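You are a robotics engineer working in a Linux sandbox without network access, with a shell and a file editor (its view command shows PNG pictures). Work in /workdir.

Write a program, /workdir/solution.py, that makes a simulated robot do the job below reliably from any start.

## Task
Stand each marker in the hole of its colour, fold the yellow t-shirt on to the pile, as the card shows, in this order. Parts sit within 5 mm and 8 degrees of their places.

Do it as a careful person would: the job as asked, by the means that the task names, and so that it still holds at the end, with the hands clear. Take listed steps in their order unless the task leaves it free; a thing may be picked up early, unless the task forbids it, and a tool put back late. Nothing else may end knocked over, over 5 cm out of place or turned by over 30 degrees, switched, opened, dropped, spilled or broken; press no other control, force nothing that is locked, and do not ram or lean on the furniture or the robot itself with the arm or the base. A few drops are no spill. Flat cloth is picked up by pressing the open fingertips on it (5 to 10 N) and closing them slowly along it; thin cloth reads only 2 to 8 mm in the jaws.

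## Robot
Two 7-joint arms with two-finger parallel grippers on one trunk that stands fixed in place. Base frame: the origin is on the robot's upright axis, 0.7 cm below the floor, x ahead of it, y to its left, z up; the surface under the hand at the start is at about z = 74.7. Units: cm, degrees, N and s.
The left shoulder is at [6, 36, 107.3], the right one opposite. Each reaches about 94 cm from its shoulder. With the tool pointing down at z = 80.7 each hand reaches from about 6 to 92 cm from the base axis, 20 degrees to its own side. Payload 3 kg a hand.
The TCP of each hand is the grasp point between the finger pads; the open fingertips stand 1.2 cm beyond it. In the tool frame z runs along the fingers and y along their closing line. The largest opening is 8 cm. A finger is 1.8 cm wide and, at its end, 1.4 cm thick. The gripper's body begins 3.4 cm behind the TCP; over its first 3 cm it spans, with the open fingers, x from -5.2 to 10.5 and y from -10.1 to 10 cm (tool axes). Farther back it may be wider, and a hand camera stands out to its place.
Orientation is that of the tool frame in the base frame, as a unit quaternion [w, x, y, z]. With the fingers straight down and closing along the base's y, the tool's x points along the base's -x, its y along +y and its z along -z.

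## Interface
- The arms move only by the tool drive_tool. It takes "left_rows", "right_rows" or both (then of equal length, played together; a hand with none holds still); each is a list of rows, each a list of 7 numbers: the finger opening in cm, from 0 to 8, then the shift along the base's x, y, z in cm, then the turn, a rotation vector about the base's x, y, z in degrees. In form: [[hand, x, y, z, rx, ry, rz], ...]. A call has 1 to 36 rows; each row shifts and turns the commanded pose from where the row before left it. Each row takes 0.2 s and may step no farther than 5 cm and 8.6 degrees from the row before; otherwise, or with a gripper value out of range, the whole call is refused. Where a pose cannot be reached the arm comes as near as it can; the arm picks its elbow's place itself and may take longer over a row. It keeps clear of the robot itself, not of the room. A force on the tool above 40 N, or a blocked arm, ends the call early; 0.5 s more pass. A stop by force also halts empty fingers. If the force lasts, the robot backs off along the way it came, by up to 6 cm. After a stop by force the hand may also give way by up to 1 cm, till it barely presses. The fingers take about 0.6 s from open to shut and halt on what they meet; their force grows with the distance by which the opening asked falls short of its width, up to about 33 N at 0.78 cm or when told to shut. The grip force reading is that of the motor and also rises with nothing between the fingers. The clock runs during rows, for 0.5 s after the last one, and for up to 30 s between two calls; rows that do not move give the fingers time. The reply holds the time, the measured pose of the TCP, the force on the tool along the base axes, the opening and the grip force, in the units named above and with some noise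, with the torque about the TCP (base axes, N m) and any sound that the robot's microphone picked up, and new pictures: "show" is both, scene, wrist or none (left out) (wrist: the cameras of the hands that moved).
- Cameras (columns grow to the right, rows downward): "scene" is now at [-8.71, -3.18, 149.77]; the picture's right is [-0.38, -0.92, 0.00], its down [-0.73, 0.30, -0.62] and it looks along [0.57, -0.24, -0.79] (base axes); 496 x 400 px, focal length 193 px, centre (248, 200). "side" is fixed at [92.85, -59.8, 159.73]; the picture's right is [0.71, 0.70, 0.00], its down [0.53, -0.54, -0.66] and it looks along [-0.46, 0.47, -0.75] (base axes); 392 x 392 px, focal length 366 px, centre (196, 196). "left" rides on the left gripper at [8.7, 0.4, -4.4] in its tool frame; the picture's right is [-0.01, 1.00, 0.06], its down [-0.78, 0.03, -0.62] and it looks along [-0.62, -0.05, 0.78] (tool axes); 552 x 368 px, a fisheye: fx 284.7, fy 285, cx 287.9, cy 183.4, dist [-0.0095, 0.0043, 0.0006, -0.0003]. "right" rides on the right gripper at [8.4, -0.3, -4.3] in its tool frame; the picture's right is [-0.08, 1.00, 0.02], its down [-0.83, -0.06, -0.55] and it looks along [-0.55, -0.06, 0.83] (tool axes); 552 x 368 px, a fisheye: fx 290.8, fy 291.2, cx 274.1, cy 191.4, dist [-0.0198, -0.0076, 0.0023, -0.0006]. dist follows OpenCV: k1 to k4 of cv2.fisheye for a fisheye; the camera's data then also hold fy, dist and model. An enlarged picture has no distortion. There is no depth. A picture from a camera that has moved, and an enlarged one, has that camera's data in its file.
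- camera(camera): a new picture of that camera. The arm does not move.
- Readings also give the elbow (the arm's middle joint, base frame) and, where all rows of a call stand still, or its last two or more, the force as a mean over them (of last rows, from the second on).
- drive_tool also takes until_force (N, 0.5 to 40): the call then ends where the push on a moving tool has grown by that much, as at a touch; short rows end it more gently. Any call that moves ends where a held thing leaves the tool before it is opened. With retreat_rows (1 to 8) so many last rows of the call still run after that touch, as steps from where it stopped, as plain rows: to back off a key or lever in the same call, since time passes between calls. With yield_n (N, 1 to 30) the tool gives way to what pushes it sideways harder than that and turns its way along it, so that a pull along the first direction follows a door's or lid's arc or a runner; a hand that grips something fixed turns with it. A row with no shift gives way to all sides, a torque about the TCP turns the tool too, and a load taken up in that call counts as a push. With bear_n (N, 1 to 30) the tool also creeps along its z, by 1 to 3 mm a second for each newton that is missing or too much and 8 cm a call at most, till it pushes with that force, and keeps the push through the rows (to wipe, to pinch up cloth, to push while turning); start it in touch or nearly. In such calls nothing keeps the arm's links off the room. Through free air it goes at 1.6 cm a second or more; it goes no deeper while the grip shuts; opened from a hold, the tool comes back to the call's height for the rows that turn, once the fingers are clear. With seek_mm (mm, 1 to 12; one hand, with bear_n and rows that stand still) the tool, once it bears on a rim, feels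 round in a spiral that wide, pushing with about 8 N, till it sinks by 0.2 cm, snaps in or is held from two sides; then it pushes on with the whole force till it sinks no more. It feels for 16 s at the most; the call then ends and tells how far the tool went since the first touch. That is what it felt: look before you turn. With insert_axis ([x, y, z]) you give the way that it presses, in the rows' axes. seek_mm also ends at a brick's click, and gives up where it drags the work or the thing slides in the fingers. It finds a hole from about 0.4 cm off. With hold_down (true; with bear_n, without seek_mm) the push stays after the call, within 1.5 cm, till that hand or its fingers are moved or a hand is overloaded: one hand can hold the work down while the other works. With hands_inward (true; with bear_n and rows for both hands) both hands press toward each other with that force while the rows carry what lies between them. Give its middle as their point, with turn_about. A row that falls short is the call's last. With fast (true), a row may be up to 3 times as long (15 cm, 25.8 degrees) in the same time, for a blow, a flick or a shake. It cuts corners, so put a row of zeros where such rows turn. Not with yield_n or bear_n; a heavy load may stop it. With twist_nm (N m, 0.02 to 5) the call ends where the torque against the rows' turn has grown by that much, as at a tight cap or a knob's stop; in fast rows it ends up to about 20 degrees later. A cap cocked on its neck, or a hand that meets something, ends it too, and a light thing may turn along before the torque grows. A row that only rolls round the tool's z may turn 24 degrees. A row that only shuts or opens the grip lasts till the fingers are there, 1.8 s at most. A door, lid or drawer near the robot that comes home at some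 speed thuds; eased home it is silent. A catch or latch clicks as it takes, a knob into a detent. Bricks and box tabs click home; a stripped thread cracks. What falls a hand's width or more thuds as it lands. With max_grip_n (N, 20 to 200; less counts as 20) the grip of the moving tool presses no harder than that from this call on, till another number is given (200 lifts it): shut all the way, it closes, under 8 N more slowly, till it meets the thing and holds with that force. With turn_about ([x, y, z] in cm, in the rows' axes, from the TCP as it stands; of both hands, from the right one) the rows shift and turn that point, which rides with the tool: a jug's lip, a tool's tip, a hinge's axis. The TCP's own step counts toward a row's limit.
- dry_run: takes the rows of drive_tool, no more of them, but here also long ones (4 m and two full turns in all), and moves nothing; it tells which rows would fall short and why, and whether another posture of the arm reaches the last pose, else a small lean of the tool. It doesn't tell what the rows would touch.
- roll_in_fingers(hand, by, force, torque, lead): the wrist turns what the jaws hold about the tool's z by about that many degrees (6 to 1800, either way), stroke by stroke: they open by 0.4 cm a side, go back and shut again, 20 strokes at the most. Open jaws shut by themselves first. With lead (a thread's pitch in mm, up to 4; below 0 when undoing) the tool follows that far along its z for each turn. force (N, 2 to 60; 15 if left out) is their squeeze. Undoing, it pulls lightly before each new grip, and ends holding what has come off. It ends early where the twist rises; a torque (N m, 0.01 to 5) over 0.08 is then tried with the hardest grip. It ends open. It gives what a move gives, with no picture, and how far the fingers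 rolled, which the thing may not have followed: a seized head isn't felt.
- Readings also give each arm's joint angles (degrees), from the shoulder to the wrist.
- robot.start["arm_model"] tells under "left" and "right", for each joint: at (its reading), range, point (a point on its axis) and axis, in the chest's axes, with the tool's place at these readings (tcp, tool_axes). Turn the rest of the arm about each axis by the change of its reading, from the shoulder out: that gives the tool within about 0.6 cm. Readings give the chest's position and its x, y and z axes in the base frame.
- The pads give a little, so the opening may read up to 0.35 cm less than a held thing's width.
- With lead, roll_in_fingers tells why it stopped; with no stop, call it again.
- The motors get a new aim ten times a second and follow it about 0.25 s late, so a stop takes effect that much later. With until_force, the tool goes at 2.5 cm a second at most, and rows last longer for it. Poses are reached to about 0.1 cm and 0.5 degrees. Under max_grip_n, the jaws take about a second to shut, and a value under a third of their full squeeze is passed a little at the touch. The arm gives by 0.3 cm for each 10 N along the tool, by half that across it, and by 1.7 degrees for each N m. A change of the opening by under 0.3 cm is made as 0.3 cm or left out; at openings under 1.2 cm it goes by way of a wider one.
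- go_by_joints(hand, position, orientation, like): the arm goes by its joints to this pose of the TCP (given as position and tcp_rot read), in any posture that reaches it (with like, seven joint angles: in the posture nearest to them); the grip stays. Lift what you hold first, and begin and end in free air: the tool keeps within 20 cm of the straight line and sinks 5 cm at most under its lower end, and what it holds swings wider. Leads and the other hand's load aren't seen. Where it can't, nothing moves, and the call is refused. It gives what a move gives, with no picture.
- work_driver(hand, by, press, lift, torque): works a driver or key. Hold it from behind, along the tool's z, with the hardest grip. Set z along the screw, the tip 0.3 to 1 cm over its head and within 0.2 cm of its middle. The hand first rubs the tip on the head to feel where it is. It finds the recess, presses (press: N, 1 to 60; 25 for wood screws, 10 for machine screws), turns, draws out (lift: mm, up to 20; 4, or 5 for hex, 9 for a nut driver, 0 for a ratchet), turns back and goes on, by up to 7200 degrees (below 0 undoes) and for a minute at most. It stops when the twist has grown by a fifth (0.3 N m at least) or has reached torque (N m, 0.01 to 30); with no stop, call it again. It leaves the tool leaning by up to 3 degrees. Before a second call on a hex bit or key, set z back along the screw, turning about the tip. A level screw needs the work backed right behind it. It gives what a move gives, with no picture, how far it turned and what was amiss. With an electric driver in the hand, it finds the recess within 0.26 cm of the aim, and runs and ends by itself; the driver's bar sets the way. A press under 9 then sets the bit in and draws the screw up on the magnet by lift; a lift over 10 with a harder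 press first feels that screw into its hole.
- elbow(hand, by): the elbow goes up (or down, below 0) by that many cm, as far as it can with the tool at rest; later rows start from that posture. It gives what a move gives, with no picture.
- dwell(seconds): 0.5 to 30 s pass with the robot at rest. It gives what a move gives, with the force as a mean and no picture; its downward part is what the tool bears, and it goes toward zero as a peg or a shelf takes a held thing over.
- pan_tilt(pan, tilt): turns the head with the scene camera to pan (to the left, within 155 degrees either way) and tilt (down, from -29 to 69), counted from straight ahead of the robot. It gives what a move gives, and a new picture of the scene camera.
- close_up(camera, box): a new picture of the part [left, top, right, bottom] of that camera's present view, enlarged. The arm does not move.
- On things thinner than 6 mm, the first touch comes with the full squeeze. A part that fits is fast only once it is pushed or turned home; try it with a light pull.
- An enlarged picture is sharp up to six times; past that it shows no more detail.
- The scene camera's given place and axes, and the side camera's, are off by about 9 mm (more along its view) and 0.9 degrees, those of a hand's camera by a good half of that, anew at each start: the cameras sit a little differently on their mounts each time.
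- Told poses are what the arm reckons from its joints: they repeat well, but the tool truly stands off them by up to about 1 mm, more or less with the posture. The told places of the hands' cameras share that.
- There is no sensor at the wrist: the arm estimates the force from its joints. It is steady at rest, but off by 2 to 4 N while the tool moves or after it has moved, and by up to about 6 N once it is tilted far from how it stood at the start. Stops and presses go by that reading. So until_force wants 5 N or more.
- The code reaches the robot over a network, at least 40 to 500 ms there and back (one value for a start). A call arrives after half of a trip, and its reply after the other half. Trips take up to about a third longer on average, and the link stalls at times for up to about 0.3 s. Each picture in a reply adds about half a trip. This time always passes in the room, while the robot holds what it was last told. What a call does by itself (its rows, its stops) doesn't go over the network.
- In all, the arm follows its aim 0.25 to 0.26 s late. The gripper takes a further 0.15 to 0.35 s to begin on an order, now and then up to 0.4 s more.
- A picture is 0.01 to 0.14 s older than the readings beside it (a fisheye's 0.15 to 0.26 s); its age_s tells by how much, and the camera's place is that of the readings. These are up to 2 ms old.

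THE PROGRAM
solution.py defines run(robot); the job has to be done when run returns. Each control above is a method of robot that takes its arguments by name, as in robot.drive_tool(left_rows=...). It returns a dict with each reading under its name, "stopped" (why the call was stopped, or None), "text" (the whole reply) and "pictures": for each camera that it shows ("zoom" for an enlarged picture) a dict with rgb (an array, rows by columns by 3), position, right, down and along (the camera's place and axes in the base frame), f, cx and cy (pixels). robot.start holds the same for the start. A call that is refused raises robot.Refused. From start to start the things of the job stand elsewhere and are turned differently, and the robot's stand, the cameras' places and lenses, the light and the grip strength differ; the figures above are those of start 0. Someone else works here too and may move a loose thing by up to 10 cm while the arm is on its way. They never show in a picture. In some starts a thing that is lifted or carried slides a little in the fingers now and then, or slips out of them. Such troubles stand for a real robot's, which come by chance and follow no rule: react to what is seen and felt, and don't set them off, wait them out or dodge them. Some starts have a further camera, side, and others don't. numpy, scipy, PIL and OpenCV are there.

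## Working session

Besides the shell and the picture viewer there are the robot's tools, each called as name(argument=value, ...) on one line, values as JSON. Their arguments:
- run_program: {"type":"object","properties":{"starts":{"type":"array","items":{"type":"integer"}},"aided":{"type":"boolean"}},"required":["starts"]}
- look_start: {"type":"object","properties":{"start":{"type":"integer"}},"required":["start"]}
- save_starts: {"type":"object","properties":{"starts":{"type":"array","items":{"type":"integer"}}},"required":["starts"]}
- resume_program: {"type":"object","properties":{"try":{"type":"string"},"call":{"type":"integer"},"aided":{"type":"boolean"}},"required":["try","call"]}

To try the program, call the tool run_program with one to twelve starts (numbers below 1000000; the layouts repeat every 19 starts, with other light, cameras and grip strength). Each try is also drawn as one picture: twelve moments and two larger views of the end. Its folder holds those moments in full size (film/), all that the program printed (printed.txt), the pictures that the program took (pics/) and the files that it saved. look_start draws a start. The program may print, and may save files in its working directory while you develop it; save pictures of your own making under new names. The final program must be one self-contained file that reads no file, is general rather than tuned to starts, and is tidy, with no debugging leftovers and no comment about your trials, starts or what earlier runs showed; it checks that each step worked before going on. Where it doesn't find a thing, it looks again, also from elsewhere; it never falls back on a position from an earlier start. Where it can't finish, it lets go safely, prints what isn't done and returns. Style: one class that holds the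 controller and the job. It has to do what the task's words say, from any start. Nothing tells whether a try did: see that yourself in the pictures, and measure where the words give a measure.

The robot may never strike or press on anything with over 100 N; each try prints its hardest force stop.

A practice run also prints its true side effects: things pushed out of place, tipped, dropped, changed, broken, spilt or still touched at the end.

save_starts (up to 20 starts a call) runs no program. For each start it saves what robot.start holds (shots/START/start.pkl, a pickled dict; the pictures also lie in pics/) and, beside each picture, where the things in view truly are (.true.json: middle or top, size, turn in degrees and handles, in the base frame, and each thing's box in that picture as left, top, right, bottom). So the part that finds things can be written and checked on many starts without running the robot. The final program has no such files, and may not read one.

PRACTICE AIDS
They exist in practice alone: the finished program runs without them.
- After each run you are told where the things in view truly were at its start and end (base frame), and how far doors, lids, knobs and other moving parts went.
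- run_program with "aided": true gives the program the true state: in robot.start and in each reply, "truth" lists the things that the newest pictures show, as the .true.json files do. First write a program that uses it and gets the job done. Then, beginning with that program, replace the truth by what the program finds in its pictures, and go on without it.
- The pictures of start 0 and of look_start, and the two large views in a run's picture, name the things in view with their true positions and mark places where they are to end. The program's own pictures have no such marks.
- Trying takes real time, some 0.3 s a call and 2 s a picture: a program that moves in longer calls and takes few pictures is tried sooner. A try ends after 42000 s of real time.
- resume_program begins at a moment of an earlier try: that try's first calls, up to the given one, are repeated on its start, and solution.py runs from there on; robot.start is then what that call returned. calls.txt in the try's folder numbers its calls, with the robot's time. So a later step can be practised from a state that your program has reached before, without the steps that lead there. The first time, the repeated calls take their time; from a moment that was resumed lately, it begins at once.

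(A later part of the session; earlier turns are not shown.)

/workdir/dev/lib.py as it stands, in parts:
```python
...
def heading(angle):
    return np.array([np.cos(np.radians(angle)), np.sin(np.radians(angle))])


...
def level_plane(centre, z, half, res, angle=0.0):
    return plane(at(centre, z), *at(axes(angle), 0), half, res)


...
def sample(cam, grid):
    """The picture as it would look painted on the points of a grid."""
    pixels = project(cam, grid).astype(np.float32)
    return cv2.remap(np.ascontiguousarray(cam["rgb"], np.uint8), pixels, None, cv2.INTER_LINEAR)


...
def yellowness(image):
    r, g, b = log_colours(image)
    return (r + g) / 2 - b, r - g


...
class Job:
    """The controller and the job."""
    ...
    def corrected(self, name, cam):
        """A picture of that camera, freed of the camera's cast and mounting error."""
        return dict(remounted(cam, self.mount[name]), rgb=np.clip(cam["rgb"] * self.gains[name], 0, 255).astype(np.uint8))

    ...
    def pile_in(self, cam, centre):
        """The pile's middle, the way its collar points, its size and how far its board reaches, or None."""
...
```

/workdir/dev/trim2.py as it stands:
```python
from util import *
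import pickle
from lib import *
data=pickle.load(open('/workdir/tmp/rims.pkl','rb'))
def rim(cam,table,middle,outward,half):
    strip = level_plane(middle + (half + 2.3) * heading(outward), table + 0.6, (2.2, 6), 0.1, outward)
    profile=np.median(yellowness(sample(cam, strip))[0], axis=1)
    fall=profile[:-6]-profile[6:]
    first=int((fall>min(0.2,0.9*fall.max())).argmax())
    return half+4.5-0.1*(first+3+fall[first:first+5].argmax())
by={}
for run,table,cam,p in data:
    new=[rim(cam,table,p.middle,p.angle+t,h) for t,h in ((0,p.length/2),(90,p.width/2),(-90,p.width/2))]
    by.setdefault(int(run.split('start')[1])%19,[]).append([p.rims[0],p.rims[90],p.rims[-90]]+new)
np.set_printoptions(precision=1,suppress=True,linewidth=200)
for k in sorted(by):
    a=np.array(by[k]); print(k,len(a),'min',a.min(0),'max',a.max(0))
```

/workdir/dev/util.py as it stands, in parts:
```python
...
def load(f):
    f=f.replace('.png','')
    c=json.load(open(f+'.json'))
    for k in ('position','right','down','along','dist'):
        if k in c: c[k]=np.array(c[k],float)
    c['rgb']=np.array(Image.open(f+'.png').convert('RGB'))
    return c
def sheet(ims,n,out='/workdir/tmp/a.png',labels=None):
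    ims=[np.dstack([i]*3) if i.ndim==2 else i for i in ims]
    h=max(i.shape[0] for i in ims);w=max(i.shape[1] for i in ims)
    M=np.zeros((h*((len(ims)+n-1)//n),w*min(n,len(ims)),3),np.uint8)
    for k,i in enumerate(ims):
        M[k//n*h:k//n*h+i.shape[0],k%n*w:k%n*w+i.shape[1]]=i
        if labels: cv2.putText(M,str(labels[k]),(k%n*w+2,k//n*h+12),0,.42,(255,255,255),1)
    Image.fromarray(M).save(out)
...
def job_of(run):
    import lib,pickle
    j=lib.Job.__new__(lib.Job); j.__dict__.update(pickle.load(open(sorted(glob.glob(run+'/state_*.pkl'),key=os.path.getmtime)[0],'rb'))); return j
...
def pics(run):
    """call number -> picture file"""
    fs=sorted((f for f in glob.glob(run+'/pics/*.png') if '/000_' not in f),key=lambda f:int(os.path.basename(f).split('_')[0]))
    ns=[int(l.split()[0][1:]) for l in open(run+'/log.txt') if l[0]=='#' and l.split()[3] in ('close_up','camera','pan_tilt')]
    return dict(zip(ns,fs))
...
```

```bash
cd /workdir/dev; cat > trim3.py <<'E'
exec(open('trim2.py').read().split('by={}')[0])
import lib
np.set_printoptions(precision=2,suppress=True,linewidth=220)
j=lib.Job.__new__(lib.Job); j.table=74.53
for f in ['042_start121/pics/602_left','042_start121/pics/595_left']:
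    cam=load('/workdir/runs/'+f); p=j.pile_in(cam,cam['position'][:2]); print(p)
    print([rim(cam,j.table,p.middle,p.angle+t,h) for t,h in ((0,p.length/2),(90,p.width/2),(-90,p.width/2))])
    strip = level_plane(p.middle + (p.width/2 + 2.3) * heading(p.angle+90), j.table + 0.6, (2.2, 6), 0.1, p.angle+90)
    print(np.median(yellowness(sample(cam, strip))[0], axis=1))
ims=[];lab=[]
for run,table,cam,p in data:
    if run[-12:] in ('041_start110','041_start105','041_start107'):
        ims.append(sample(cam,level_plane(p.middle,table+1,(19,19),.1,p.angle))); lab.append(run[-12:])
sheet(ims,4,labels=lab)
E
python3 trim3.py
```

```text
namespace(middle=array([46.62, 29.98]), angle=14.036564826965332, length=21.944652557373047, width=18.277462005615234, rims={0: np.float64(13.972326278686523), 90: np.float64(11.238731002807617), -90: np.float64(10.438731002807616)})
[np.float64(13.772326278686524), np.float64(10.138731002807617), np.float64(10.338731002807616)]
[ 0.39  0.39  0.39  0.39  0.39  0.38  0.39  0.39  0.38  0.39  0.39  0.39  0.39  0.38  0.38  0.38  0.38  0.38  0.38  0.38  0.38  0.38  0.38  0.37  0.37  0.37  0.37  0.37  0.36  0.36  0.35  0.33  0.3   0.25  0.17  0.08
 -0.02 -0.1  -0.15 -0.18 -0.21 -0.23 -0.27 -0.29]
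namespace(middle=array([43.37, 44.14]), angle=14.03627872467041, length=22.061044692993164, width=18.219274520874023, rims={0: np.float64(13.630522346496582), 90: np.float64(10.709637260437011), -90: np.float64(10.309637260437011)})
[np.float64(13.530522346496582), np.float64(10.309637260437011), np.float64(10.209637260437011)]
[ 0.38  0.38  0.38  0.38  0.38  0.38  0.38  0.38  0.38  0.38  0.38  0.38  0.38  0.38  0.37  0.38  0.38  0.37  0.37  0.37  0.37  0.36  0.36  0.36  0.36  0.36  0.35  0.35  0.35  0.34  0.31  0.27  0.21  0.12  0.03 -0.06
 -0.13 -0.17 -0.19 -0.22 -0.25 -0.29 -0.32 -0.34]
```

View /workdir/tmp/a.png

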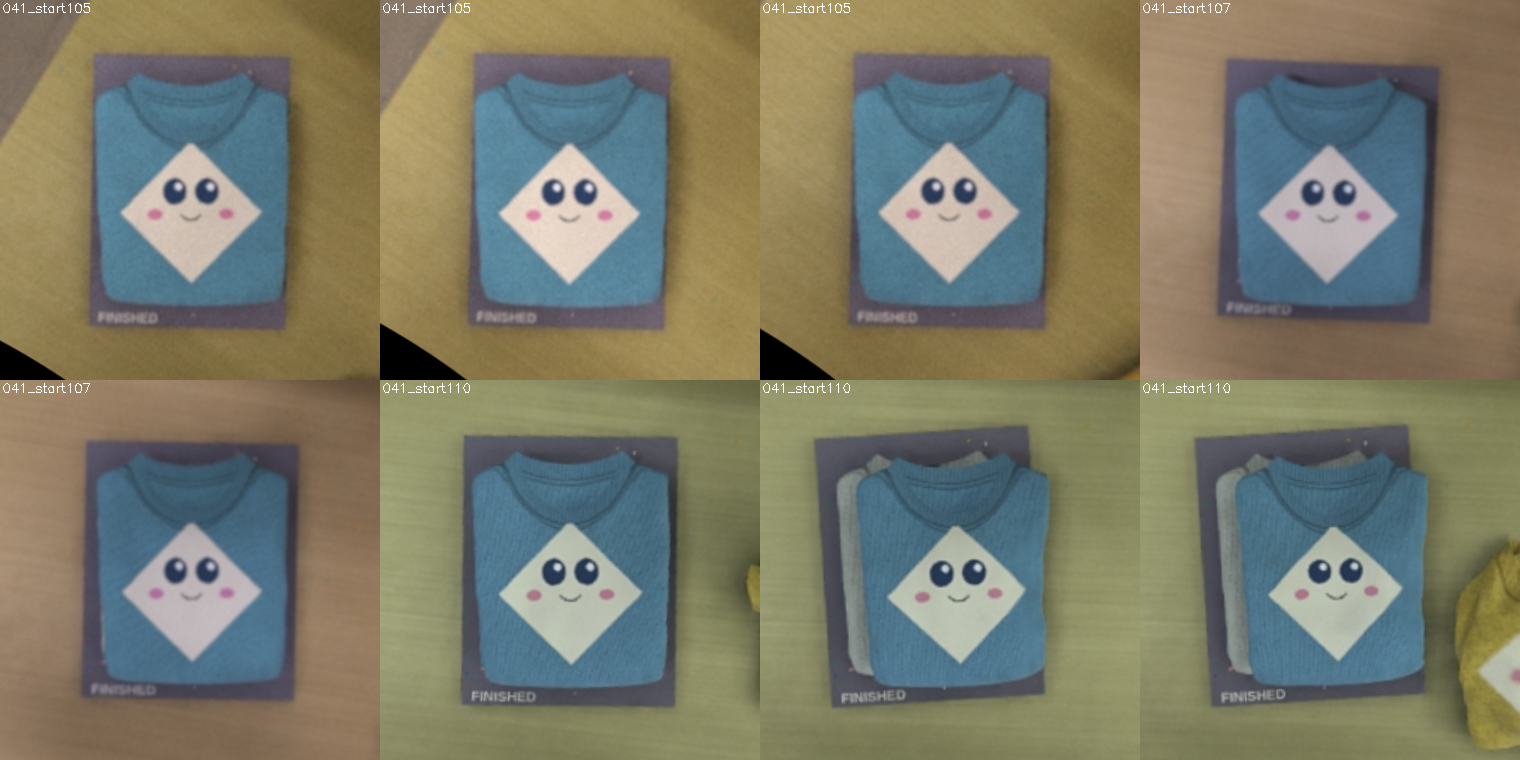

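```bash
cd /workdir/dev; python3 - <<'E'
from util import *
from lib import *
run='/workdir/runs/041_start110'; j=job_of(run); P=pics(run)
ims=[];lab=[]
for n in (245,267,274,282,285,295):
    f=P[n]; name='scene' if 'zoom' in f else f.split('_')[-1][:-4]
    ims.append(sample(j.corrected(name,load(f)),level_plane((55,5),j.table+2,(20,25),.1))); lab.append(n)
sheet(ims,3,labels=lab)
E
cd ..; awk '/^#263 /,/^#284 /' runs/041_start110/log.txt | grep -v "^seen\|^fit\|park\|above" | cut -c1-270
```

```text
#263 t=782.3 real=5250 drive_tool carry<spread_by_hem<spread_shirt l[57.45, -1.02, 118.73] F[1.8, -1.1, -2.1] gap0.39 q[-7, 21, 53, 83, -17, 85, -44] r[57.32, -29.5, 118.56] F[-1.5, 2.5, -3.0] gap0.26 q[1, -8, 6, 111, 1, 77, -84] 
#264 t=791.4 real=5314 drive_tool carry<lay_out<spread_by_hem l[46.71, 7.84, 78.51] F[0.3, -1.4, -1.7] gap0.39 q[0, 29, 30, 135, -36, 24, 35] r[71.78, -4.01, 75.62] F[-0.2, 1.6, -0.4] gap0.26 q[24, 58, 2, 76, -2, 46, -128] 
#265 t=794.1 real=5328 drive_tool let_go<lay_out<spread_by_hem l[46.71, 7.86, 92.72] F[0.2, -1.0, -1.1] gap3.48 q[-14, 6, 48, 137, -7, 39, 14] r[71.7, -4.01, 92.61] F[0.6, 2.3, -0.3] gap3.56 q[23, 41, 4, 79, -3, 60, -128] 
#267 t=799.3 real=5332 close_up head_picture<head_picture<look_at_shirt 
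box [ 49.82 -13.67] [60.44 43.92 31.05]
#268 t=805.3 real=5343 drive_tool travel<come_to<pinch l[46.01, 8.47, 75.34] F[0.0, -1.0, -0.5] gap2.99 q[20, 29, 11, 136, -22, 16, -69] r[32.72, -16.62, 74.84] F[-0.1, 0.3, 4.9] gap3.04 q[24, 19, 8, 157, -30, 17, 1] 
#269 t=813.3 real=5431 drive_tool gather<pinch<pinch l[46.13, 8.37, 75.23] F[1.1, -2.7, 7.3] gap0.47 q[20, 30, 11, 136, -22, 16, -69] r[32.76, -16.6, 74.84] F[-0.7, 1.8, 6.8] gap0.34 q[23, 19, 8, 157, -30, 17, 1] 
pinch True {'left': array([  45.99,    8.45,   75.48, -119.56,    0.  ,    0.  ,    3.  ]), 'right': array([ 32.71, -16.61,  75.04,  60.44,  12.  ,   0.  ,   3.  ])} [0.47, 0.34]
#270 t=815.7 real=5462 drive_tool carry<fold_over<fold_side l[53.53, 4.24, 76.58] F[2.4, 1.0, -0.5] gap0.39 q[19, 49, 17, 93, -11, 71, -79] r[40.65, -21.29, 76.99] F[-0.4, 1.1, -0.1] gap0.34 q[-20, 26, 33, 144, 11, 38, -58] 
#271 t=818.5 real=5482 drive_tool let_go<fold_over<fold_side l[56.11, 2.76, 92.65] F[0.5, 0.2, -1.1] gap3.48 q[18, 38, 20, 84, -8, 89, -80] r[43.21, -22.75, 92.73] F[-0.1, -0.4, -0.4] gap3.56 q[-25, 0, 37, 140, 21, 65, -62] 
#274 t=824.9 real=5487 close_up head_picture<head_picture<look_at_shirt 
#275 t=830.7 real=5494 drive_tool travel<come_to<pinch l[70.36, -5.01, 74.6] F[0.0, -0.2, 0.5] gap2.99 q[20, 68, 20, 61, -23, 54, -77] r[63.31, -33.67, 75.45] F[0.3, 1.9, 0.9] gap2.99 q[-6, 37, 8, 119, -11, 25, -32] 
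#276 t=838.7 real=5547 drive_tool gather<pinch<pinch l[70.48, -5.01, 74.55] F[0.1, -1.3, 6.8] gap0.55 q[20, 69, 20, 61, -23, 54, -77] r[63.33, -33.57, 74.51] F[-0.2, 1.4, 8.5] gap0.39 q[-6, 38, 7, 119, -11, 24, -31] 
pinch True {'left': array([  70.53,   -5.16,   74.88, -118.81,    0.  ,    0.  ,    3.  ]), 'right': array([ 63.21, -33.57,  75.48,  41.19,   0.  ,   0.  ,   3.  ])} [0.55, 0.39]
#277 t=841.9 real=5570 drive_tool carry<fold_over<fold_side l[62.19, -0.62, 76.49] F[0.3, -0.6, -0.3] gap0.52 q[38, 47, -11, 111, -41, -10, -44] r[43.63, -22.92, 77.39] F[1.4, 3.5, -1.3] gap0.36 q[41, 20, -21, 147, -109, 17, 88] 
#278 t=844.6 real=5587 drive_tool let_go<fold_over<fold_side l[59.58, 0.95, 92.58] F[0.9, -1.4, -2.2] gap3.51 q[20, 21, 10, 125, -37, 5, -55] r[40.95, -21.44, 92.61] F[0.5, 2.4, -1.6] gap3.46 q[43, -14, -15, 159, -44, 41, 20] 
box [ 50.32 -13.28] [60.94 43.59 17.68]
pinch False {'left': array([ 54.69,   7.85,  78.89, -29.06, -19.62,   0.  ,   3.8 ]), 'right': array([ 64.58,   0.12,  75.01, 150.94,  -9.62,   0.  ,   3.8 ])} [7.8, 7.98]
```

View /workdir/tmp/a.png

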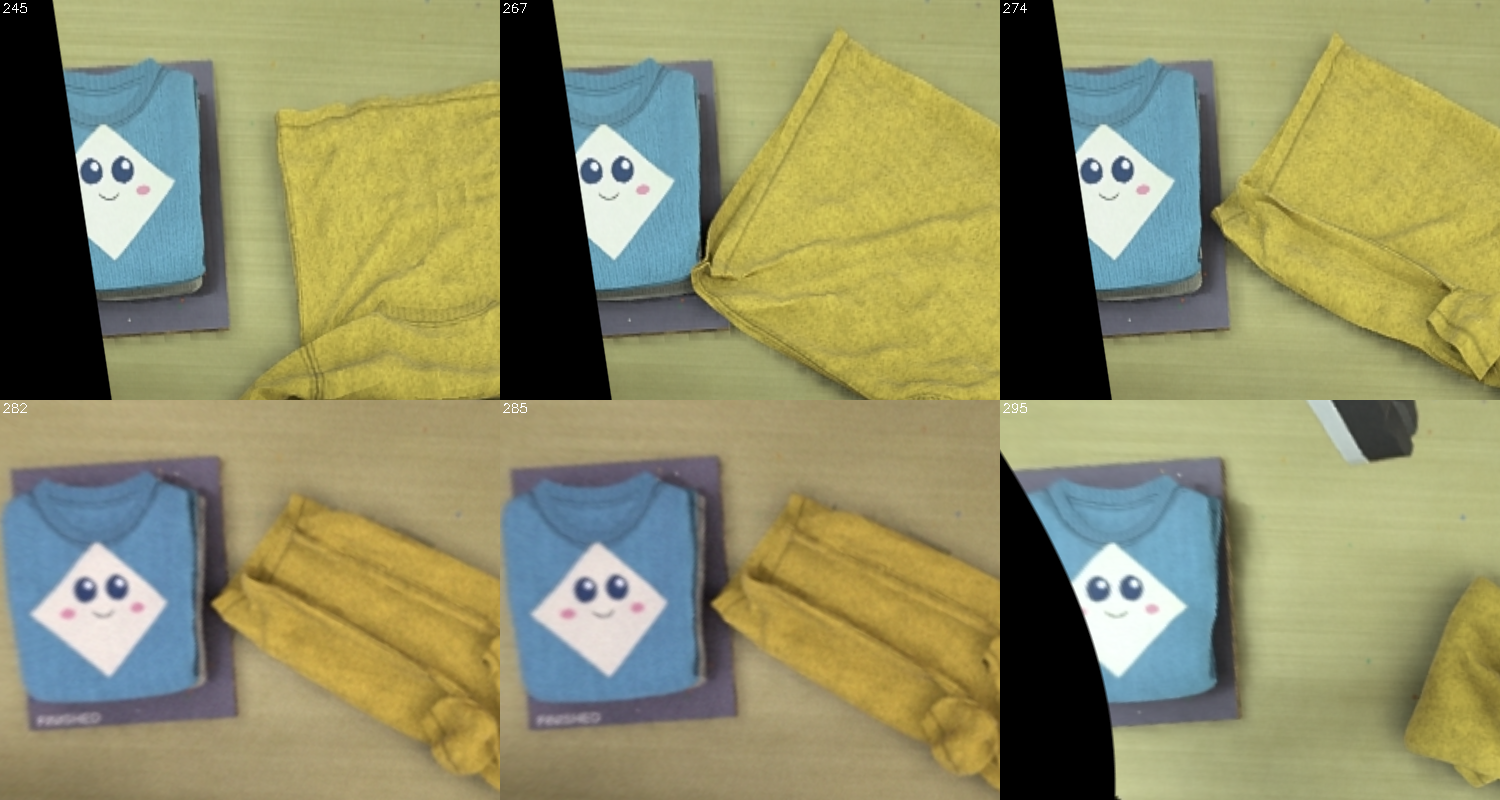

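```bash
cd /workdir && ls && wc -l src/*.py && cat mk.sh && cat src/p0.py src/p1.py
```

```text
__pycache__
blob.py
dev
final_042.py
lg.sh
mk.sh
ml.sh
mont.py
pics
runs
shots
solution.py
src
src_025
src_030
src_031
src_033
src_034
src_041
start0
tmp
tx.sh
vb.py
vr.py
vs.py
   145 src/dbg.py
   277 src/p0.py
   251 src/p1.py
   297 src/p2.py
   288 src/p3.py
   505 src/p4.py
   338 src/p5.py
  2101 total
#!/bin/bash
cd /workdir; cat src/p0.py src/p1.py src/p2.py src/p3.py src/p4.py src/p5.py > dev/lib.py; cat dev/lib.py src/dbg.py > solution.py; cat >> solution.py; python3 -m py_compile solution.py
"""Stands three markers in their stand, then folds a t-shirt on to a pile.

Lengths are in cm and angles in degrees, in the robot's base frame. A hand's
pose is the vector (x, y, z, yaw, tilt, roll, finger opening); with all three
angles zero the fingers point down and close along y.
"""
from contextlib import suppress
from functools import partial
from types import SimpleNamespace

import cv2
import numpy as np
from scipy import ndimage, optimize
from scipy.spatial.transform import Rotation

HANDS = ("left", "right")
SIDE = {"left": 1, "right": -1}
COLOURS = ("red", "green", "blue")
UP = np.array([0.0, 0.0, 1.0])
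TIP = 1.2                                # from the TCP to the fingertips
HAND_CAMERA = np.array([8.5, 0.0, -4.3])  # in the tool frame
PILE_HEIGHT = 4.6                        # with its board
MARKER_TILT = 30                         # lean of the hand that takes a marker


# ---------------------------------------------------------------- geometry

def unit(v):
    v = np.asarray(v, float)
    return v / (np.linalg.norm(v, axis=-1, keepdims=True) + 1e-12)


def norm(v):
    return np.linalg.norm(v, axis=-1)


def heading(angle):
    return np.array([np.cos(np.radians(angle)), np.sin(np.radians(angle))])


def bearing(v):
    return float(np.degrees(np.arctan2(v[1], v[0])))


def axes(angle):
    """Rows: the direction of that angle and the direction to its left."""
    return np.array([heading(angle), heading(angle + 90)])


def near(angle, wanted, period=360):
    """The equivalent of an angle that lies nearest to the wanted one."""
    return wanted + (angle - wanted + period / 2) % period - period / 2


def excess(value, limit):
    return np.maximum(value - limit, 0)


def at(xy, z):
    xy = np.asarray(xy, float)[..., :2]
    return np.concatenate([xy, np.full(xy.shape[:-1] + (1,), z)], -1)


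def pose(point, yaw=0.0, tilt=0.0, roll=0.0, grip=0.0):
    return np.array([*point, yaw, tilt, roll, grip], float)


def tool_axes(angles):
    turn = Rotation.from_euler("ZYX", angles, degrees=True)
    return turn.as_matrix() * [-1, 1, -1]


def box_points(along, across, step=1.0):
    a = np.linspace(*along, int(np.ptp(along) / step) + 2)
    b = np.linspace(*across, int(np.ptp(across) / step) + 2)
    return np.stack(np.meshgrid(a, b), -1).reshape(-1, 2)


# ----------------------------------------------------------------- cameras

def camera_axes(cam):
    return np.array([cam["right"], cam["down"], cam["along"]], float)


def fisheye_factor(cam, angle):
    return 1 + sum(k * angle ** (2 * i + 2) for i, k in enumerate(cam["dist"]))


def project(cam, points):
    local = (np.asarray(points, float) - cam["position"]) @ camera_axes(cam).T
    x, y, z = np.moveaxis(local, -1, 0)
    if cam.get("model") == "fisheye":
        radius = np.hypot(x, y) + 1e-9
        angle = np.arctan2(radius, z)
        scale = angle * fisheye_factor(cam, angle) / radius
    else:
        scale = 1 / np.maximum(z, 1e-3)
    return np.stack([cam["cx"] - 0.5 + cam["f"] * x * scale,
                     cam["cy"] - 0.5 + cam.get("fy", cam["f"]) * y * scale], -1)


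def rays(cam, pixels):
    pixels = np.asarray(pixels, float)
    x = (pixels[..., 0] + 0.5 - cam["cx"]) / cam["f"]
    y = (pixels[..., 1] + 0.5 - cam["cy"]) / cam.get("fy", cam["f"])
    z = np.ones_like(x)
    if cam.get("model") == "fisheye":
        angle = radius = np.hypot(x, y) + 1e-9
        for _ in range(6):
            angle = radius / fisheye_factor(cam, angle)
        x, y, z = x * np.sin(angle) / radius, y * np.sin(angle) / radius, np.cos(angle)
    return unit(np.stack([x, y, z], -1) @ camera_axes(cam))


def to_height(cam, points, z):
    """Slides points along their lines of sight to the height z."""
    sight = np.asarray(points, float) - cam["position"]
    return cam["position"] + sight * ((z - cam["position"][2]) / sight[..., 2])[..., None]


def remounted(cam, error):
    """A camera corrected by a turn (rad) and a shift in its own axes."""
    old = camera_axes(cam)
    new = Rotation.from_rotvec(error[:3]).as_matrix().T @ old
    return dict(cam, position=np.asarray(cam["position"], float) + error[3:] @ old,
                right=new[0], down=new[1], along=new[2])


def triangulate(cams, pixels, seen):
    """Points nearest to their rays, and the angles by which the rays miss."""
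    origin = np.array([c["position"] for c in cams])[:, None]
    sight = np.array([rays(c, p) for c, p in zip(cams, pixels)])
    across = (np.eye(3) - sight[..., None] * sight[..., None, :]) * seen[..., None, None]
    points = np.linalg.solve(across.sum(0), (across @ origin[..., None]).sum(0))[..., 0]
    miss = (across @ unit(points - origin)[..., None])[..., 0]
    return points, miss


# ---------------------------------------------------------------- pictures

def plane(centre, up, left, half, res):
    """A grid of points on a plane, laid out like a picture."""
    a = np.arange(half[0], -half[0], -res)[:, None, None]
    b = np.arange(half[1], -half[1], -res)[None, :, None]
    return np.asarray(centre, float) + a * np.asarray(up) + b * np.asarray(left)


def level_plane(centre, z, half, res, angle=0.0):
    return plane(at(centre, z), *at(axes(angle), 0), half, res)


def grid_points(grid, pixels):
    steps = np.array([grid[0, 1] - grid[0, 0], grid[1, 0] - grid[0, 0]])
    return grid[0, 0] + np.asarray(pixels, float) @ steps


def grid_pixels(grid, points):
    steps = np.array([grid[0, 1] - grid[0, 0], grid[1, 0] - grid[0, 0]])[:, :2]
    return (np.asarray(points)[..., :2] - grid[0, 0, :2]) @ np.linalg.inv(steps)


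def grid_values(grid, image, points):
    columns, rows = np.moveaxis(grid_pixels(grid, points), -1, 0)
    return ndimage.map_coordinates(np.asarray(image, float), [rows, columns], order=1, mode="nearest")


def sample(cam, grid):
    """The picture as it would look painted on the points of a grid."""
    pixels = project(cam, grid).astype(np.float32)
    return cv2.remap(np.ascontiguousarray(cam["rgb"], np.uint8), pixels, None, cv2.INTER_LINEAR)


def log_colours(image, blur=1.0):
    smooth = cv2.GaussianBlur(image.astype(np.float32), (0, 0), blur)
    return np.moveaxis(np.log(smooth + 4), -1, 0)


def white_gains(image):
    """The gains that take a gross colour cast out of a camera's pictures; a mild one is left."""
    dimmest = image.min(-1)
    low, high = np.percentile(dimmest, [93, 99])
    white = np.median(np.log(image[(low <= dimmest) & (dimmest <= high)] + 4.0), 0)
    return np.exp((white.mean() - white) * (np.ptp(white) > 0.5))


def yellowness(image):
    r, g, b = log_colours(image)
    return (r + g) / 2 - b, r - g


def colour_mask(image, colour):
    """Where a marker's colour is at least half as strong as at its strongest."""
    r, g, b = log_colours(image, 0.7)
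    score, plain, least = {
        "red": (np.minimum(r - g, r - b) - 0.3 * np.maximum(g - b, 0), 0.15, 0.38),
        "green": (np.minimum(g - r, g - b), -0.08, 0.07),
        "blue": (np.minimum(b - r, 1.5 * (b - g)), 0.05, 0.2)}[colour]
    strongest = cv2.erode(score, np.ones((5, 5), np.uint8)).max()
    return (score > max(least, plain + 0.45 * (strongest - plain))) & (image.max(-1) > 18)


def pile_mask(r, g, b, share):
    """Where a picture is at least half as blue as it is at that percentile."""
    blue = np.minimum(b - r, 2 * (g - r))
    return blue > max(0.08, np.percentile(blue, share) / 2)


def blobs(mask, least=1):
    """The connected parts of a mask, the largest first."""
    labels, _ = ndimage.label(mask)
    sizes = np.bincount(labels.ravel())[1:]
    return [labels == i + 1 for i in np.argsort(-sizes)[:12] if sizes[i] >= least]


def morph(mask, operation, radius):
    disc = cv2.getStructuringElement(cv2.MORPH_ELLIPSE, (2 * radius + 1,) * 2)
    return cv2.morphologyEx(mask.astype(np.uint8), operation, disc) > 0


def hull_of(mask):
    hull = cv2.convexHull(np.argwhere(mask)[:, ::-1].astype(np.int32))
    return cv2.fillConvexPoly(np.zeros(mask.shape, np.uint8), hull, 1) > 0


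def signed_distance(mask, res):
    """The distance to a mask's edge, positive inside it."""
    inside = cv2.distanceTransform(mask.astype(np.uint8), cv2.DIST_L2, 5)
    outside = cv2.distanceTransform((~mask).astype(np.uint8), cv2.DIST_L2, 5)
    return np.clip(np.where(mask, inside - 0.5, 0.5 - outside) * res, -200, 200)


def track_features(cams, grid, patch=11, reach=34):
    """Pixels at which several pictures show the same spots near a plane."""
    views = []
    for cam in cams:
        grey = log_colours(sample(cam, grid), 1.2).mean(0)
        views.append(grey - cv2.GaussianBlur(grey, (0, 0), 10))
    edge = patch + reach
    inner = np.zeros(views[0].shape, np.uint8)
    inner[edge:-edge, edge:-edge] = 1
    spots = cv2.goodFeaturesToTrack(views[0], 90, 0.004, 11, mask=inner, blockSize=7)
    spots = np.zeros((0, 2), int) if spots is None else spots[:, 0].astype(int)
    found = np.tile(spots.astype(float), (len(cams), 1, 1))
    seen = np.zeros(found.shape[:2])
    seen[0] = 1
    for n, (x, y) in enumerate(spots):
        template = views[0][y - patch:y + patch + 1, x - patch:x + patch + 1]
        for k in range(1, len(cams)):
            window = views[k][y - edge:y + edge + 1, x - edge:x + edge + 1]
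            score = cv2.matchTemplate(window, template, cv2.TM_CCOEFF_NORMED)
            _, best, _, (u, v) = cv2.minMaxLoc(score[1:-1, 1:-1])
            lines = np.array([score[v + 1, u:u + 3], score[v:v + 3, u + 1]])
            fine = lines @ [0.5, 0, -0.5] / np.minimum(lines @ [1, -2, 1], -1e-6)
            found[k, n] += np.array([u, v]) + 1 - reach + np.clip(fine, -1, 1)
            seen[k, n] = best > 0.86
    keep = seen.sum(0) >= 3
    pixels = np.array([project(c, grid_points(grid, f)) for c, f in zip(cams, found)])
    return pixels[:, keep], seen[:, keep]


def bar_of(grid, mask):
    """A marker among the blobs of its colour: its foot and its cap end.

    The white band splits it into a long part (the cap) and a short one.
    """
    cell = norm(grid[0, 1] - grid[0, 0]) ** 2
    parts = [grid[b] for b in blobs(morph(mask, cv2.MORPH_CLOSE, 2), 1.0 / cell)]
    for i, cap in enumerate(parts):
        for foot in parts[i + 1:]:
            both = np.concatenate([cap, foot])
            middle = both.mean(0)
            _, spread, directions = np.linalg.svd(both - middle, full_matrices=False)
            axis = directions[0] * np.sign(directions[0] @ (cap.mean(0) - middle))
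            low, high = np.percentile((both - middle) @ axis, [0.3, 99.7])
            if 8 < high - low < 15.5 and spread[1] / np.sqrt(len(both)) < 0.75:
                return np.array([middle + low * axis, middle + high * axis])
    return None


# ------------------------------------------------------------------- reach

def shoulder(hand):
    return np.array([6.0, 36.0 * SIDE[hand], 107.3])


def stretch_of(hand, points, fingers=-UP):
    """How far the wrist is from the shoulder when the fingers point that way."""
    arm = np.asarray(points) - 21.0 * fingers - shoulder(hand)
    along = arm @ fingers
    return np.hypot(along, np.sqrt(np.maximum(norm(arm) ** 2 - along ** 2, 0)) - 8.8)


def turned(goal, turn):
    """The pose, turned about its TCP by a rotation vector."""
    yaw, tilt, roll = (Rotation.from_rotvec(turn, degrees=True)
                       * Rotation.from_euler("ZYX", goal[3:6], degrees=True)).as_euler("ZYX", degrees=True)
    return pose(goal[:3], near(yaw, goal[3]), tilt, roll, goal[6])


def reaching(hand, goal):
    """The goal, leaning out or in no more than the arm needs to reach it."""
    turns = np.outer(np.arange(-44, 58, 2), unit(np.cross(goal[:3] - shoulder(hand), UP)))
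    ways = Rotation.from_rotvec(turns, degrees=True).apply(tool_axes(goal[3:6])[:, 2])
    stretch = np.array([stretch_of(hand, goal[:3], fingers) for fingers in ways])
    return turned(goal, turns[(norm(turns) + 40 * (excess(stretch, 69) + excess(28, stretch))).argmin()])


def easy_yaw(hand, points):
    """The yaw at which the wrist is in the middle of its range."""
    x, y = np.moveaxis(points[..., :2] - shoulder(hand)[:2], -1, 0)
    return np.degrees(np.arctan2(y, x)) - 45 * SIDE[hand]


def crowding(hand, own, other, margin):
    """By how much the other hand stands too close beside this hand's forearm."""
    out = unit(own - shoulder(hand)[:2])
    behind = ((own - other) * out).sum(-1)
    beside = SIDE[hand] * ((own - other) * out[..., ::-1] * [-1, 1]).sum(-1)
    return (behind > 0) * excess(8 + margin + 0.25 * behind, beside)


def lean_apart(width):
    """The tilt that keeps two hands clear of each other when their fingers are that far apart."""
    return -1.4 * excess(23, width)


def abreast(middle, facing, width):
    """Where two hands are that stand side by side."""
    return {h: middle[:2] + SIDE[h] * width / 2 * heading(facing + 90) for h in HANDS}


# Points on the underside of a hand, in the tool frame: fingers, body, cable and camera.
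HAND_SHAPE = np.vstack([
    at(box_points((-0.9, 0.9), (-1.5, 1.5), 4), TIP), at(box_points((-3.3, 3.3), (-10.1, 10.1), 3), -3.4),
    at(box_points((-5.2, -5), (-7, 7), 3), -4), at(box_points((5, 10.5), (-2.5, 2.5), 3), -3.4)])


# ------------------------------------------------------- the shirt's shape

# Half of the flat shirt, as (toward the collar, to the left) from its middle.
HEM, ARMPIT, CUFF_LOW, CUFF_TOP, SHOULDER, NECK = HALF_SHIRT = np.array([
    [-21.2, 15.2], [3.7, 15.4], [3.9, 19.7], [9.2, 23.4], [17.2, 13.2], [21.0, 5.0]])
SHIRT = np.vstack([HALF_SHIRT, HALF_SHIRT[::-1] * [1, -1]])
TWINS = np.array([[1, 1], [1, -1]])                       # a corner and its mirror image
COLLAR_EDGE = [0, 2.5, 4.9, 9], [0.2, -0.1, -1.1, 1.4]   # out from the neck, and toward the hem


def placed(lay, points):
    """Where points of the flat shirt lie.

    A lay is (x, y, angle, scale, way, limit): what is farther than limit from
    the shirt's middle in the direction way is folded back.
    """
    way = heading(lay[4])
    points = points - 2 * np.maximum(points @ way - lay[5], 0)[..., None] * way
    return lay[:2] + lay[3] * points @ axes(lay[2])


def flaps(lay):
    """The outlines of the parts on either side of a lay's fold."""
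    beyond = SHIRT @ heading(lay[4]) - lay[5]
    parts = [], []
    for i in range(len(SHIRT)):
        if (beyond[i - 1] > 0) != (beyond[i] > 0):
            cut = SHIRT[i] + (SHIRT[i - 1] - SHIRT[i]) * beyond[i] / (beyond[i] - beyond[i - 1])
            for part in parts:
                part.append(cut)
        parts[int(beyond[i] > 0)].append(SHIRT[i])
    return [placed(lay, np.array(part)) for part in parts if part]


def painted(outlines, centre, res):
    image = np.zeros((int(72 / res),) * 2, np.uint8)
    for outline in outlines:
        corners = np.round((outline - centre + 36) / res * 16).astype(np.int32)
        cv2.fillPoly(image, [corners], 1, shift=4)
    return image


def centroid(image, res):
    return np.argwhere(image).mean(0)[::-1] * res - 36


def outline_of(grid, mask):
    contours, _ = cv2.findContours(mask.astype(np.uint8), cv2.RETR_EXTERNAL, cv2.CHAIN_APPROX_NONE)
    return grid_points(grid, max(contours, key=cv2.contourArea)[:, 0])[:, :2]


def fit_lay(outline, folded):
    """The lay that best fills an outline, and the share by which they agree."""
    centre = centroid(painted([outline], outline.mean(0), 0.5), 0.5) + outline.mean(0)
    folds = [(way, limit) for way in range(0, 360, 6) for limit in np.arange(0, 19, 1.5)]
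    lays = [np.array([0, 0, 0, 1, *fold], float) for fold in (folds if folded else [(0, 99)])]
    for lay in lays:
        lay[:2] = -centroid(painted(flaps(lay), 0, 1.0), 1.0)
    angles = np.arange(-180, 180, 5)
    shapes = np.array([painted(flaps(lay), 0, 1.0).ravel() for lay in lays], np.float32)
    views = np.array([painted([(outline - centre) @ axes(a).T], 0, 1.0).ravel() for a in angles], np.float32)
    common = shapes @ views.T
    share = common / (shapes.sum(1)[:, None] + views.sum(1) - common)
    seen = painted([outline], centre, 0.25)

    def misfit(lay):
        shape = painted(flaps(lay), centre, 0.25)
        return cv2.countNonZero(shape ^ seen) / cv2.countNonZero(shape | seen) + 3 * (lay[3] - 1) ** 2

    fits = []
    for _ in range(4 if folded else 2):
        i, k = np.unravel_index(share.argmax(), share.shape)
        share[:, np.abs(near(angles - angles[k], 0)) < 20] = 0
        lay = np.array([*(centre + lays[i][:2] @ axes(angles[k])), angles[k], *lays[i][3:]])
        for size in (1.0, 0.5):
            simplex = lay + size * np.vstack([np.zeros(6), np.diag([1, 1, 3, 0.03, 4, 1])])
            lay = optimize.minimize(misfit, lay, method="Nelder-Mead",
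                                    options={"initial_simplex": simplex, "maxfev": 160}).x
        fits.append((lay, 1 - misfit(lay)))
    return max(fits, key=lambda fit: fit[1])


def corner_of(outline, lay, corner, side):
    """Where a corner of the shirt really is, given where the lay expects it."""
    i = int(norm(SHIRT - corner * [1, side]).argmin())
    outward = unit(unit(SHIRT[i] - SHIRT[i - 1]) + unit(SHIRT[i] - SHIRT[(i + 1) % len(SHIRT)]))
    expected, beyond = placed(lay, np.array([SHIRT[i], SHIRT[i] + 0.1 * outward]))
    score = outline @ unit(beyond - expected) - 2 * np.maximum(norm(outline - expected) - 4.5, 0)
    return outline[score > score.max() - 0.25].mean(0)


def seated(grid, mask, point, closing, opening, margin=0.1):
    """The spot nearest to point at which both fingertips stand on the cloth."""
    depth = signed_distance(mask, norm(grid[0, 1] - grid[0, 0]))
    spots = point + box_points((-8, 8), (-8, 8), 0.2)
    tips = box_points((-1, 1), (-1, 1), 2) * [opening / 2 + 0.7, 0.9] @ axes(closing)
    lack = margin - grid_values(grid, depth, spots[:, None] + tips).min(1)
    return spots[(norm(spots - point) + 20 * lack.clip(0)).argmin()]


def edge_point(outline, point, outward, inset):
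    """The spot that far inside the outline's edge, on the line from point in the direction outward."""
    along, across = ((outline - point) @ axes(outward).T).T
    off = np.abs(across) + excess(np.abs(along), 9)
    return point + (along[off < off.min() + 0.6].max() - inset) * heading(outward)


def corners_in_sight(outline, lay, corner):
    """A corner and its twin, if both lie on the outline and well apart."""
    found = [corner_of(outline, lay, corner, side) for side in (1, -1)]
    expected = placed(lay, corner * TWINS)
    close = all(norm(outline - e).min() < 3 and norm(f - e) < 6.5 for f, e in zip(found, expected))
    return found if close and norm(found[0] - found[1]) > 1.55 * corner[1] else None


def box_around(outline, facing, part=(0.16, 0.84)):
    """The rectangle, turned by about facing, whose sides follow that part of an outline's length."""
    def sides(angle):
        along, across = (outline @ axes(angle).T).T
        share = (along - along.min()) / np.ptp(along)
        inner = (part[0] < share) & (share < part[1])
        return along, across[inner & (across > across.mean())], across[inner & (across < across.mean())]

    angle = min(facing + np.arange(-25, 25, 0.5), key=lambda a: sum(side.var() for side in sides(a)[1:]))
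    along, left, right = sides(angle)
    middle = np.array([along.min() + along.max(), np.median(left) + np.median(right)]) / 2
    return SimpleNamespace(middle=middle @ axes(angle), angle=angle, length=np.ptp(along),
                           width=np.median(left) - np.median(right))


def followed(body, outline, side):
    """The box of the body, moved to where its edge on that side now lies."""
    along, across = ((outline - body.middle) @ axes(body.angle).T).T
    edge = (along > 2) & (along < 17) & (side * across > 6)
    slope, offset = np.polyfit(along[edge] - 9.5, across[edge], 1)
    slope = np.clip(slope, -0.1, 0.1) / 2
    shift = offset - 9.5 * slope - side * body.width / 2
    return SimpleNamespace(middle=body.middle + shift * heading(body.angle + 90), angle=body.angle + np.degrees(slope),
                           length=body.length, width=body.width)


def collar_offset(outline, body):
    """How far the collar lies to the left of the body's middle line."""
    along, across = ((outline - body.middle) @ axes(body.angle).T).T
    beside = np.arange(-7.5, 7.6, 0.2)

    def misfit(middle):
        edge = np.where(np.abs(across - middle - beside[:, None]) < 0.2, along, 0).min(1)
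        rest = edge - np.interp(np.abs(beside), *COLLAR_EDGE)
        return np.std(rest - np.polyval(np.polyfit(beside, rest, 1), beside))

    return min(np.arange(-5, 5.05, 0.1), key=misfit)


def waist(outline, box, along):
    """The middle of an outline, that far along a box."""
    ahead, across = ((outline - box.middle) @ axes(box.angle).T).T
    part = across[np.abs(ahead - along) < 4]
    middle = (np.median(part[part > part.mean()]) + np.median(part[part < part.mean()])) / 2
    return box.middle + [along, middle] @ axes(box.angle)


def turned_in(seen, body):
    """By how much the spread shirt falls short of its full shape, the sleeves aside."""
    half = np.array([[1.2, 4.5], [5.5, 11.5], [14, 14], [24, 13.7], [32, 13.7], [38.5, 12.5], [39.5, 0]])
    points = body.middle + (np.vstack([half, half * [1, -1]]) - [body.length / 2, 0]) @ axes(body.angle)
    return -grid_values(seen.grid, signed_distance(seen.mask, 0.2), points).min()


def end_corners(outline, facing):
    """The corners of an outline's far end, by the hand on whose side they lie."""
    scores = {h: outline @ ([1, SIDE[h]] @ axes(facing)) for h in HANDS}
    return {h: outline[score > score.max() - 0.3].mean(0) for h, score in scores.items()}


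def likely_cuffs(outline, lay):
    """Where the cuffs lie if the shirt was laid down by a cuff and the opposite corner of the hem."""
    ends = end_corners(outline, 180)
    away, cuffs = bearing(ends["right"] - ends["left"]) - 90, placed(lay, CUFF_TOP * TWINS)
    cuff, other = sorted(end_corners(outline, away + 180).values(), key=lambda end: norm(cuffs - end).min())
    return [cuff, outline[(outline @ (heading(away) + 0.5 * unit(other - cuff))).argmax()]]


def edges_beyond(outline, box):
    """How far an outline reaches beyond each side of a box, the far end first: at most, where, and in the main."""
    edges = []
    for outward, half, span in zip(box.angle + np.arange(0, 360, 90), 2 * [box.length, box.width], 2 * [box.width, box.length]):
        out, beside = ((outline - box.middle) @ axes(outward).T - [half / 2, 0]).T
        edges.append(SimpleNamespace(outward=outward, half=half / 2, span=span, most=out.max(), where=beside[out.argmax()],
                                     main=np.median(out[(out > out.mean()) & (np.abs(beside - beside.mean()) < 0.35 * span)])))
    return edges
```

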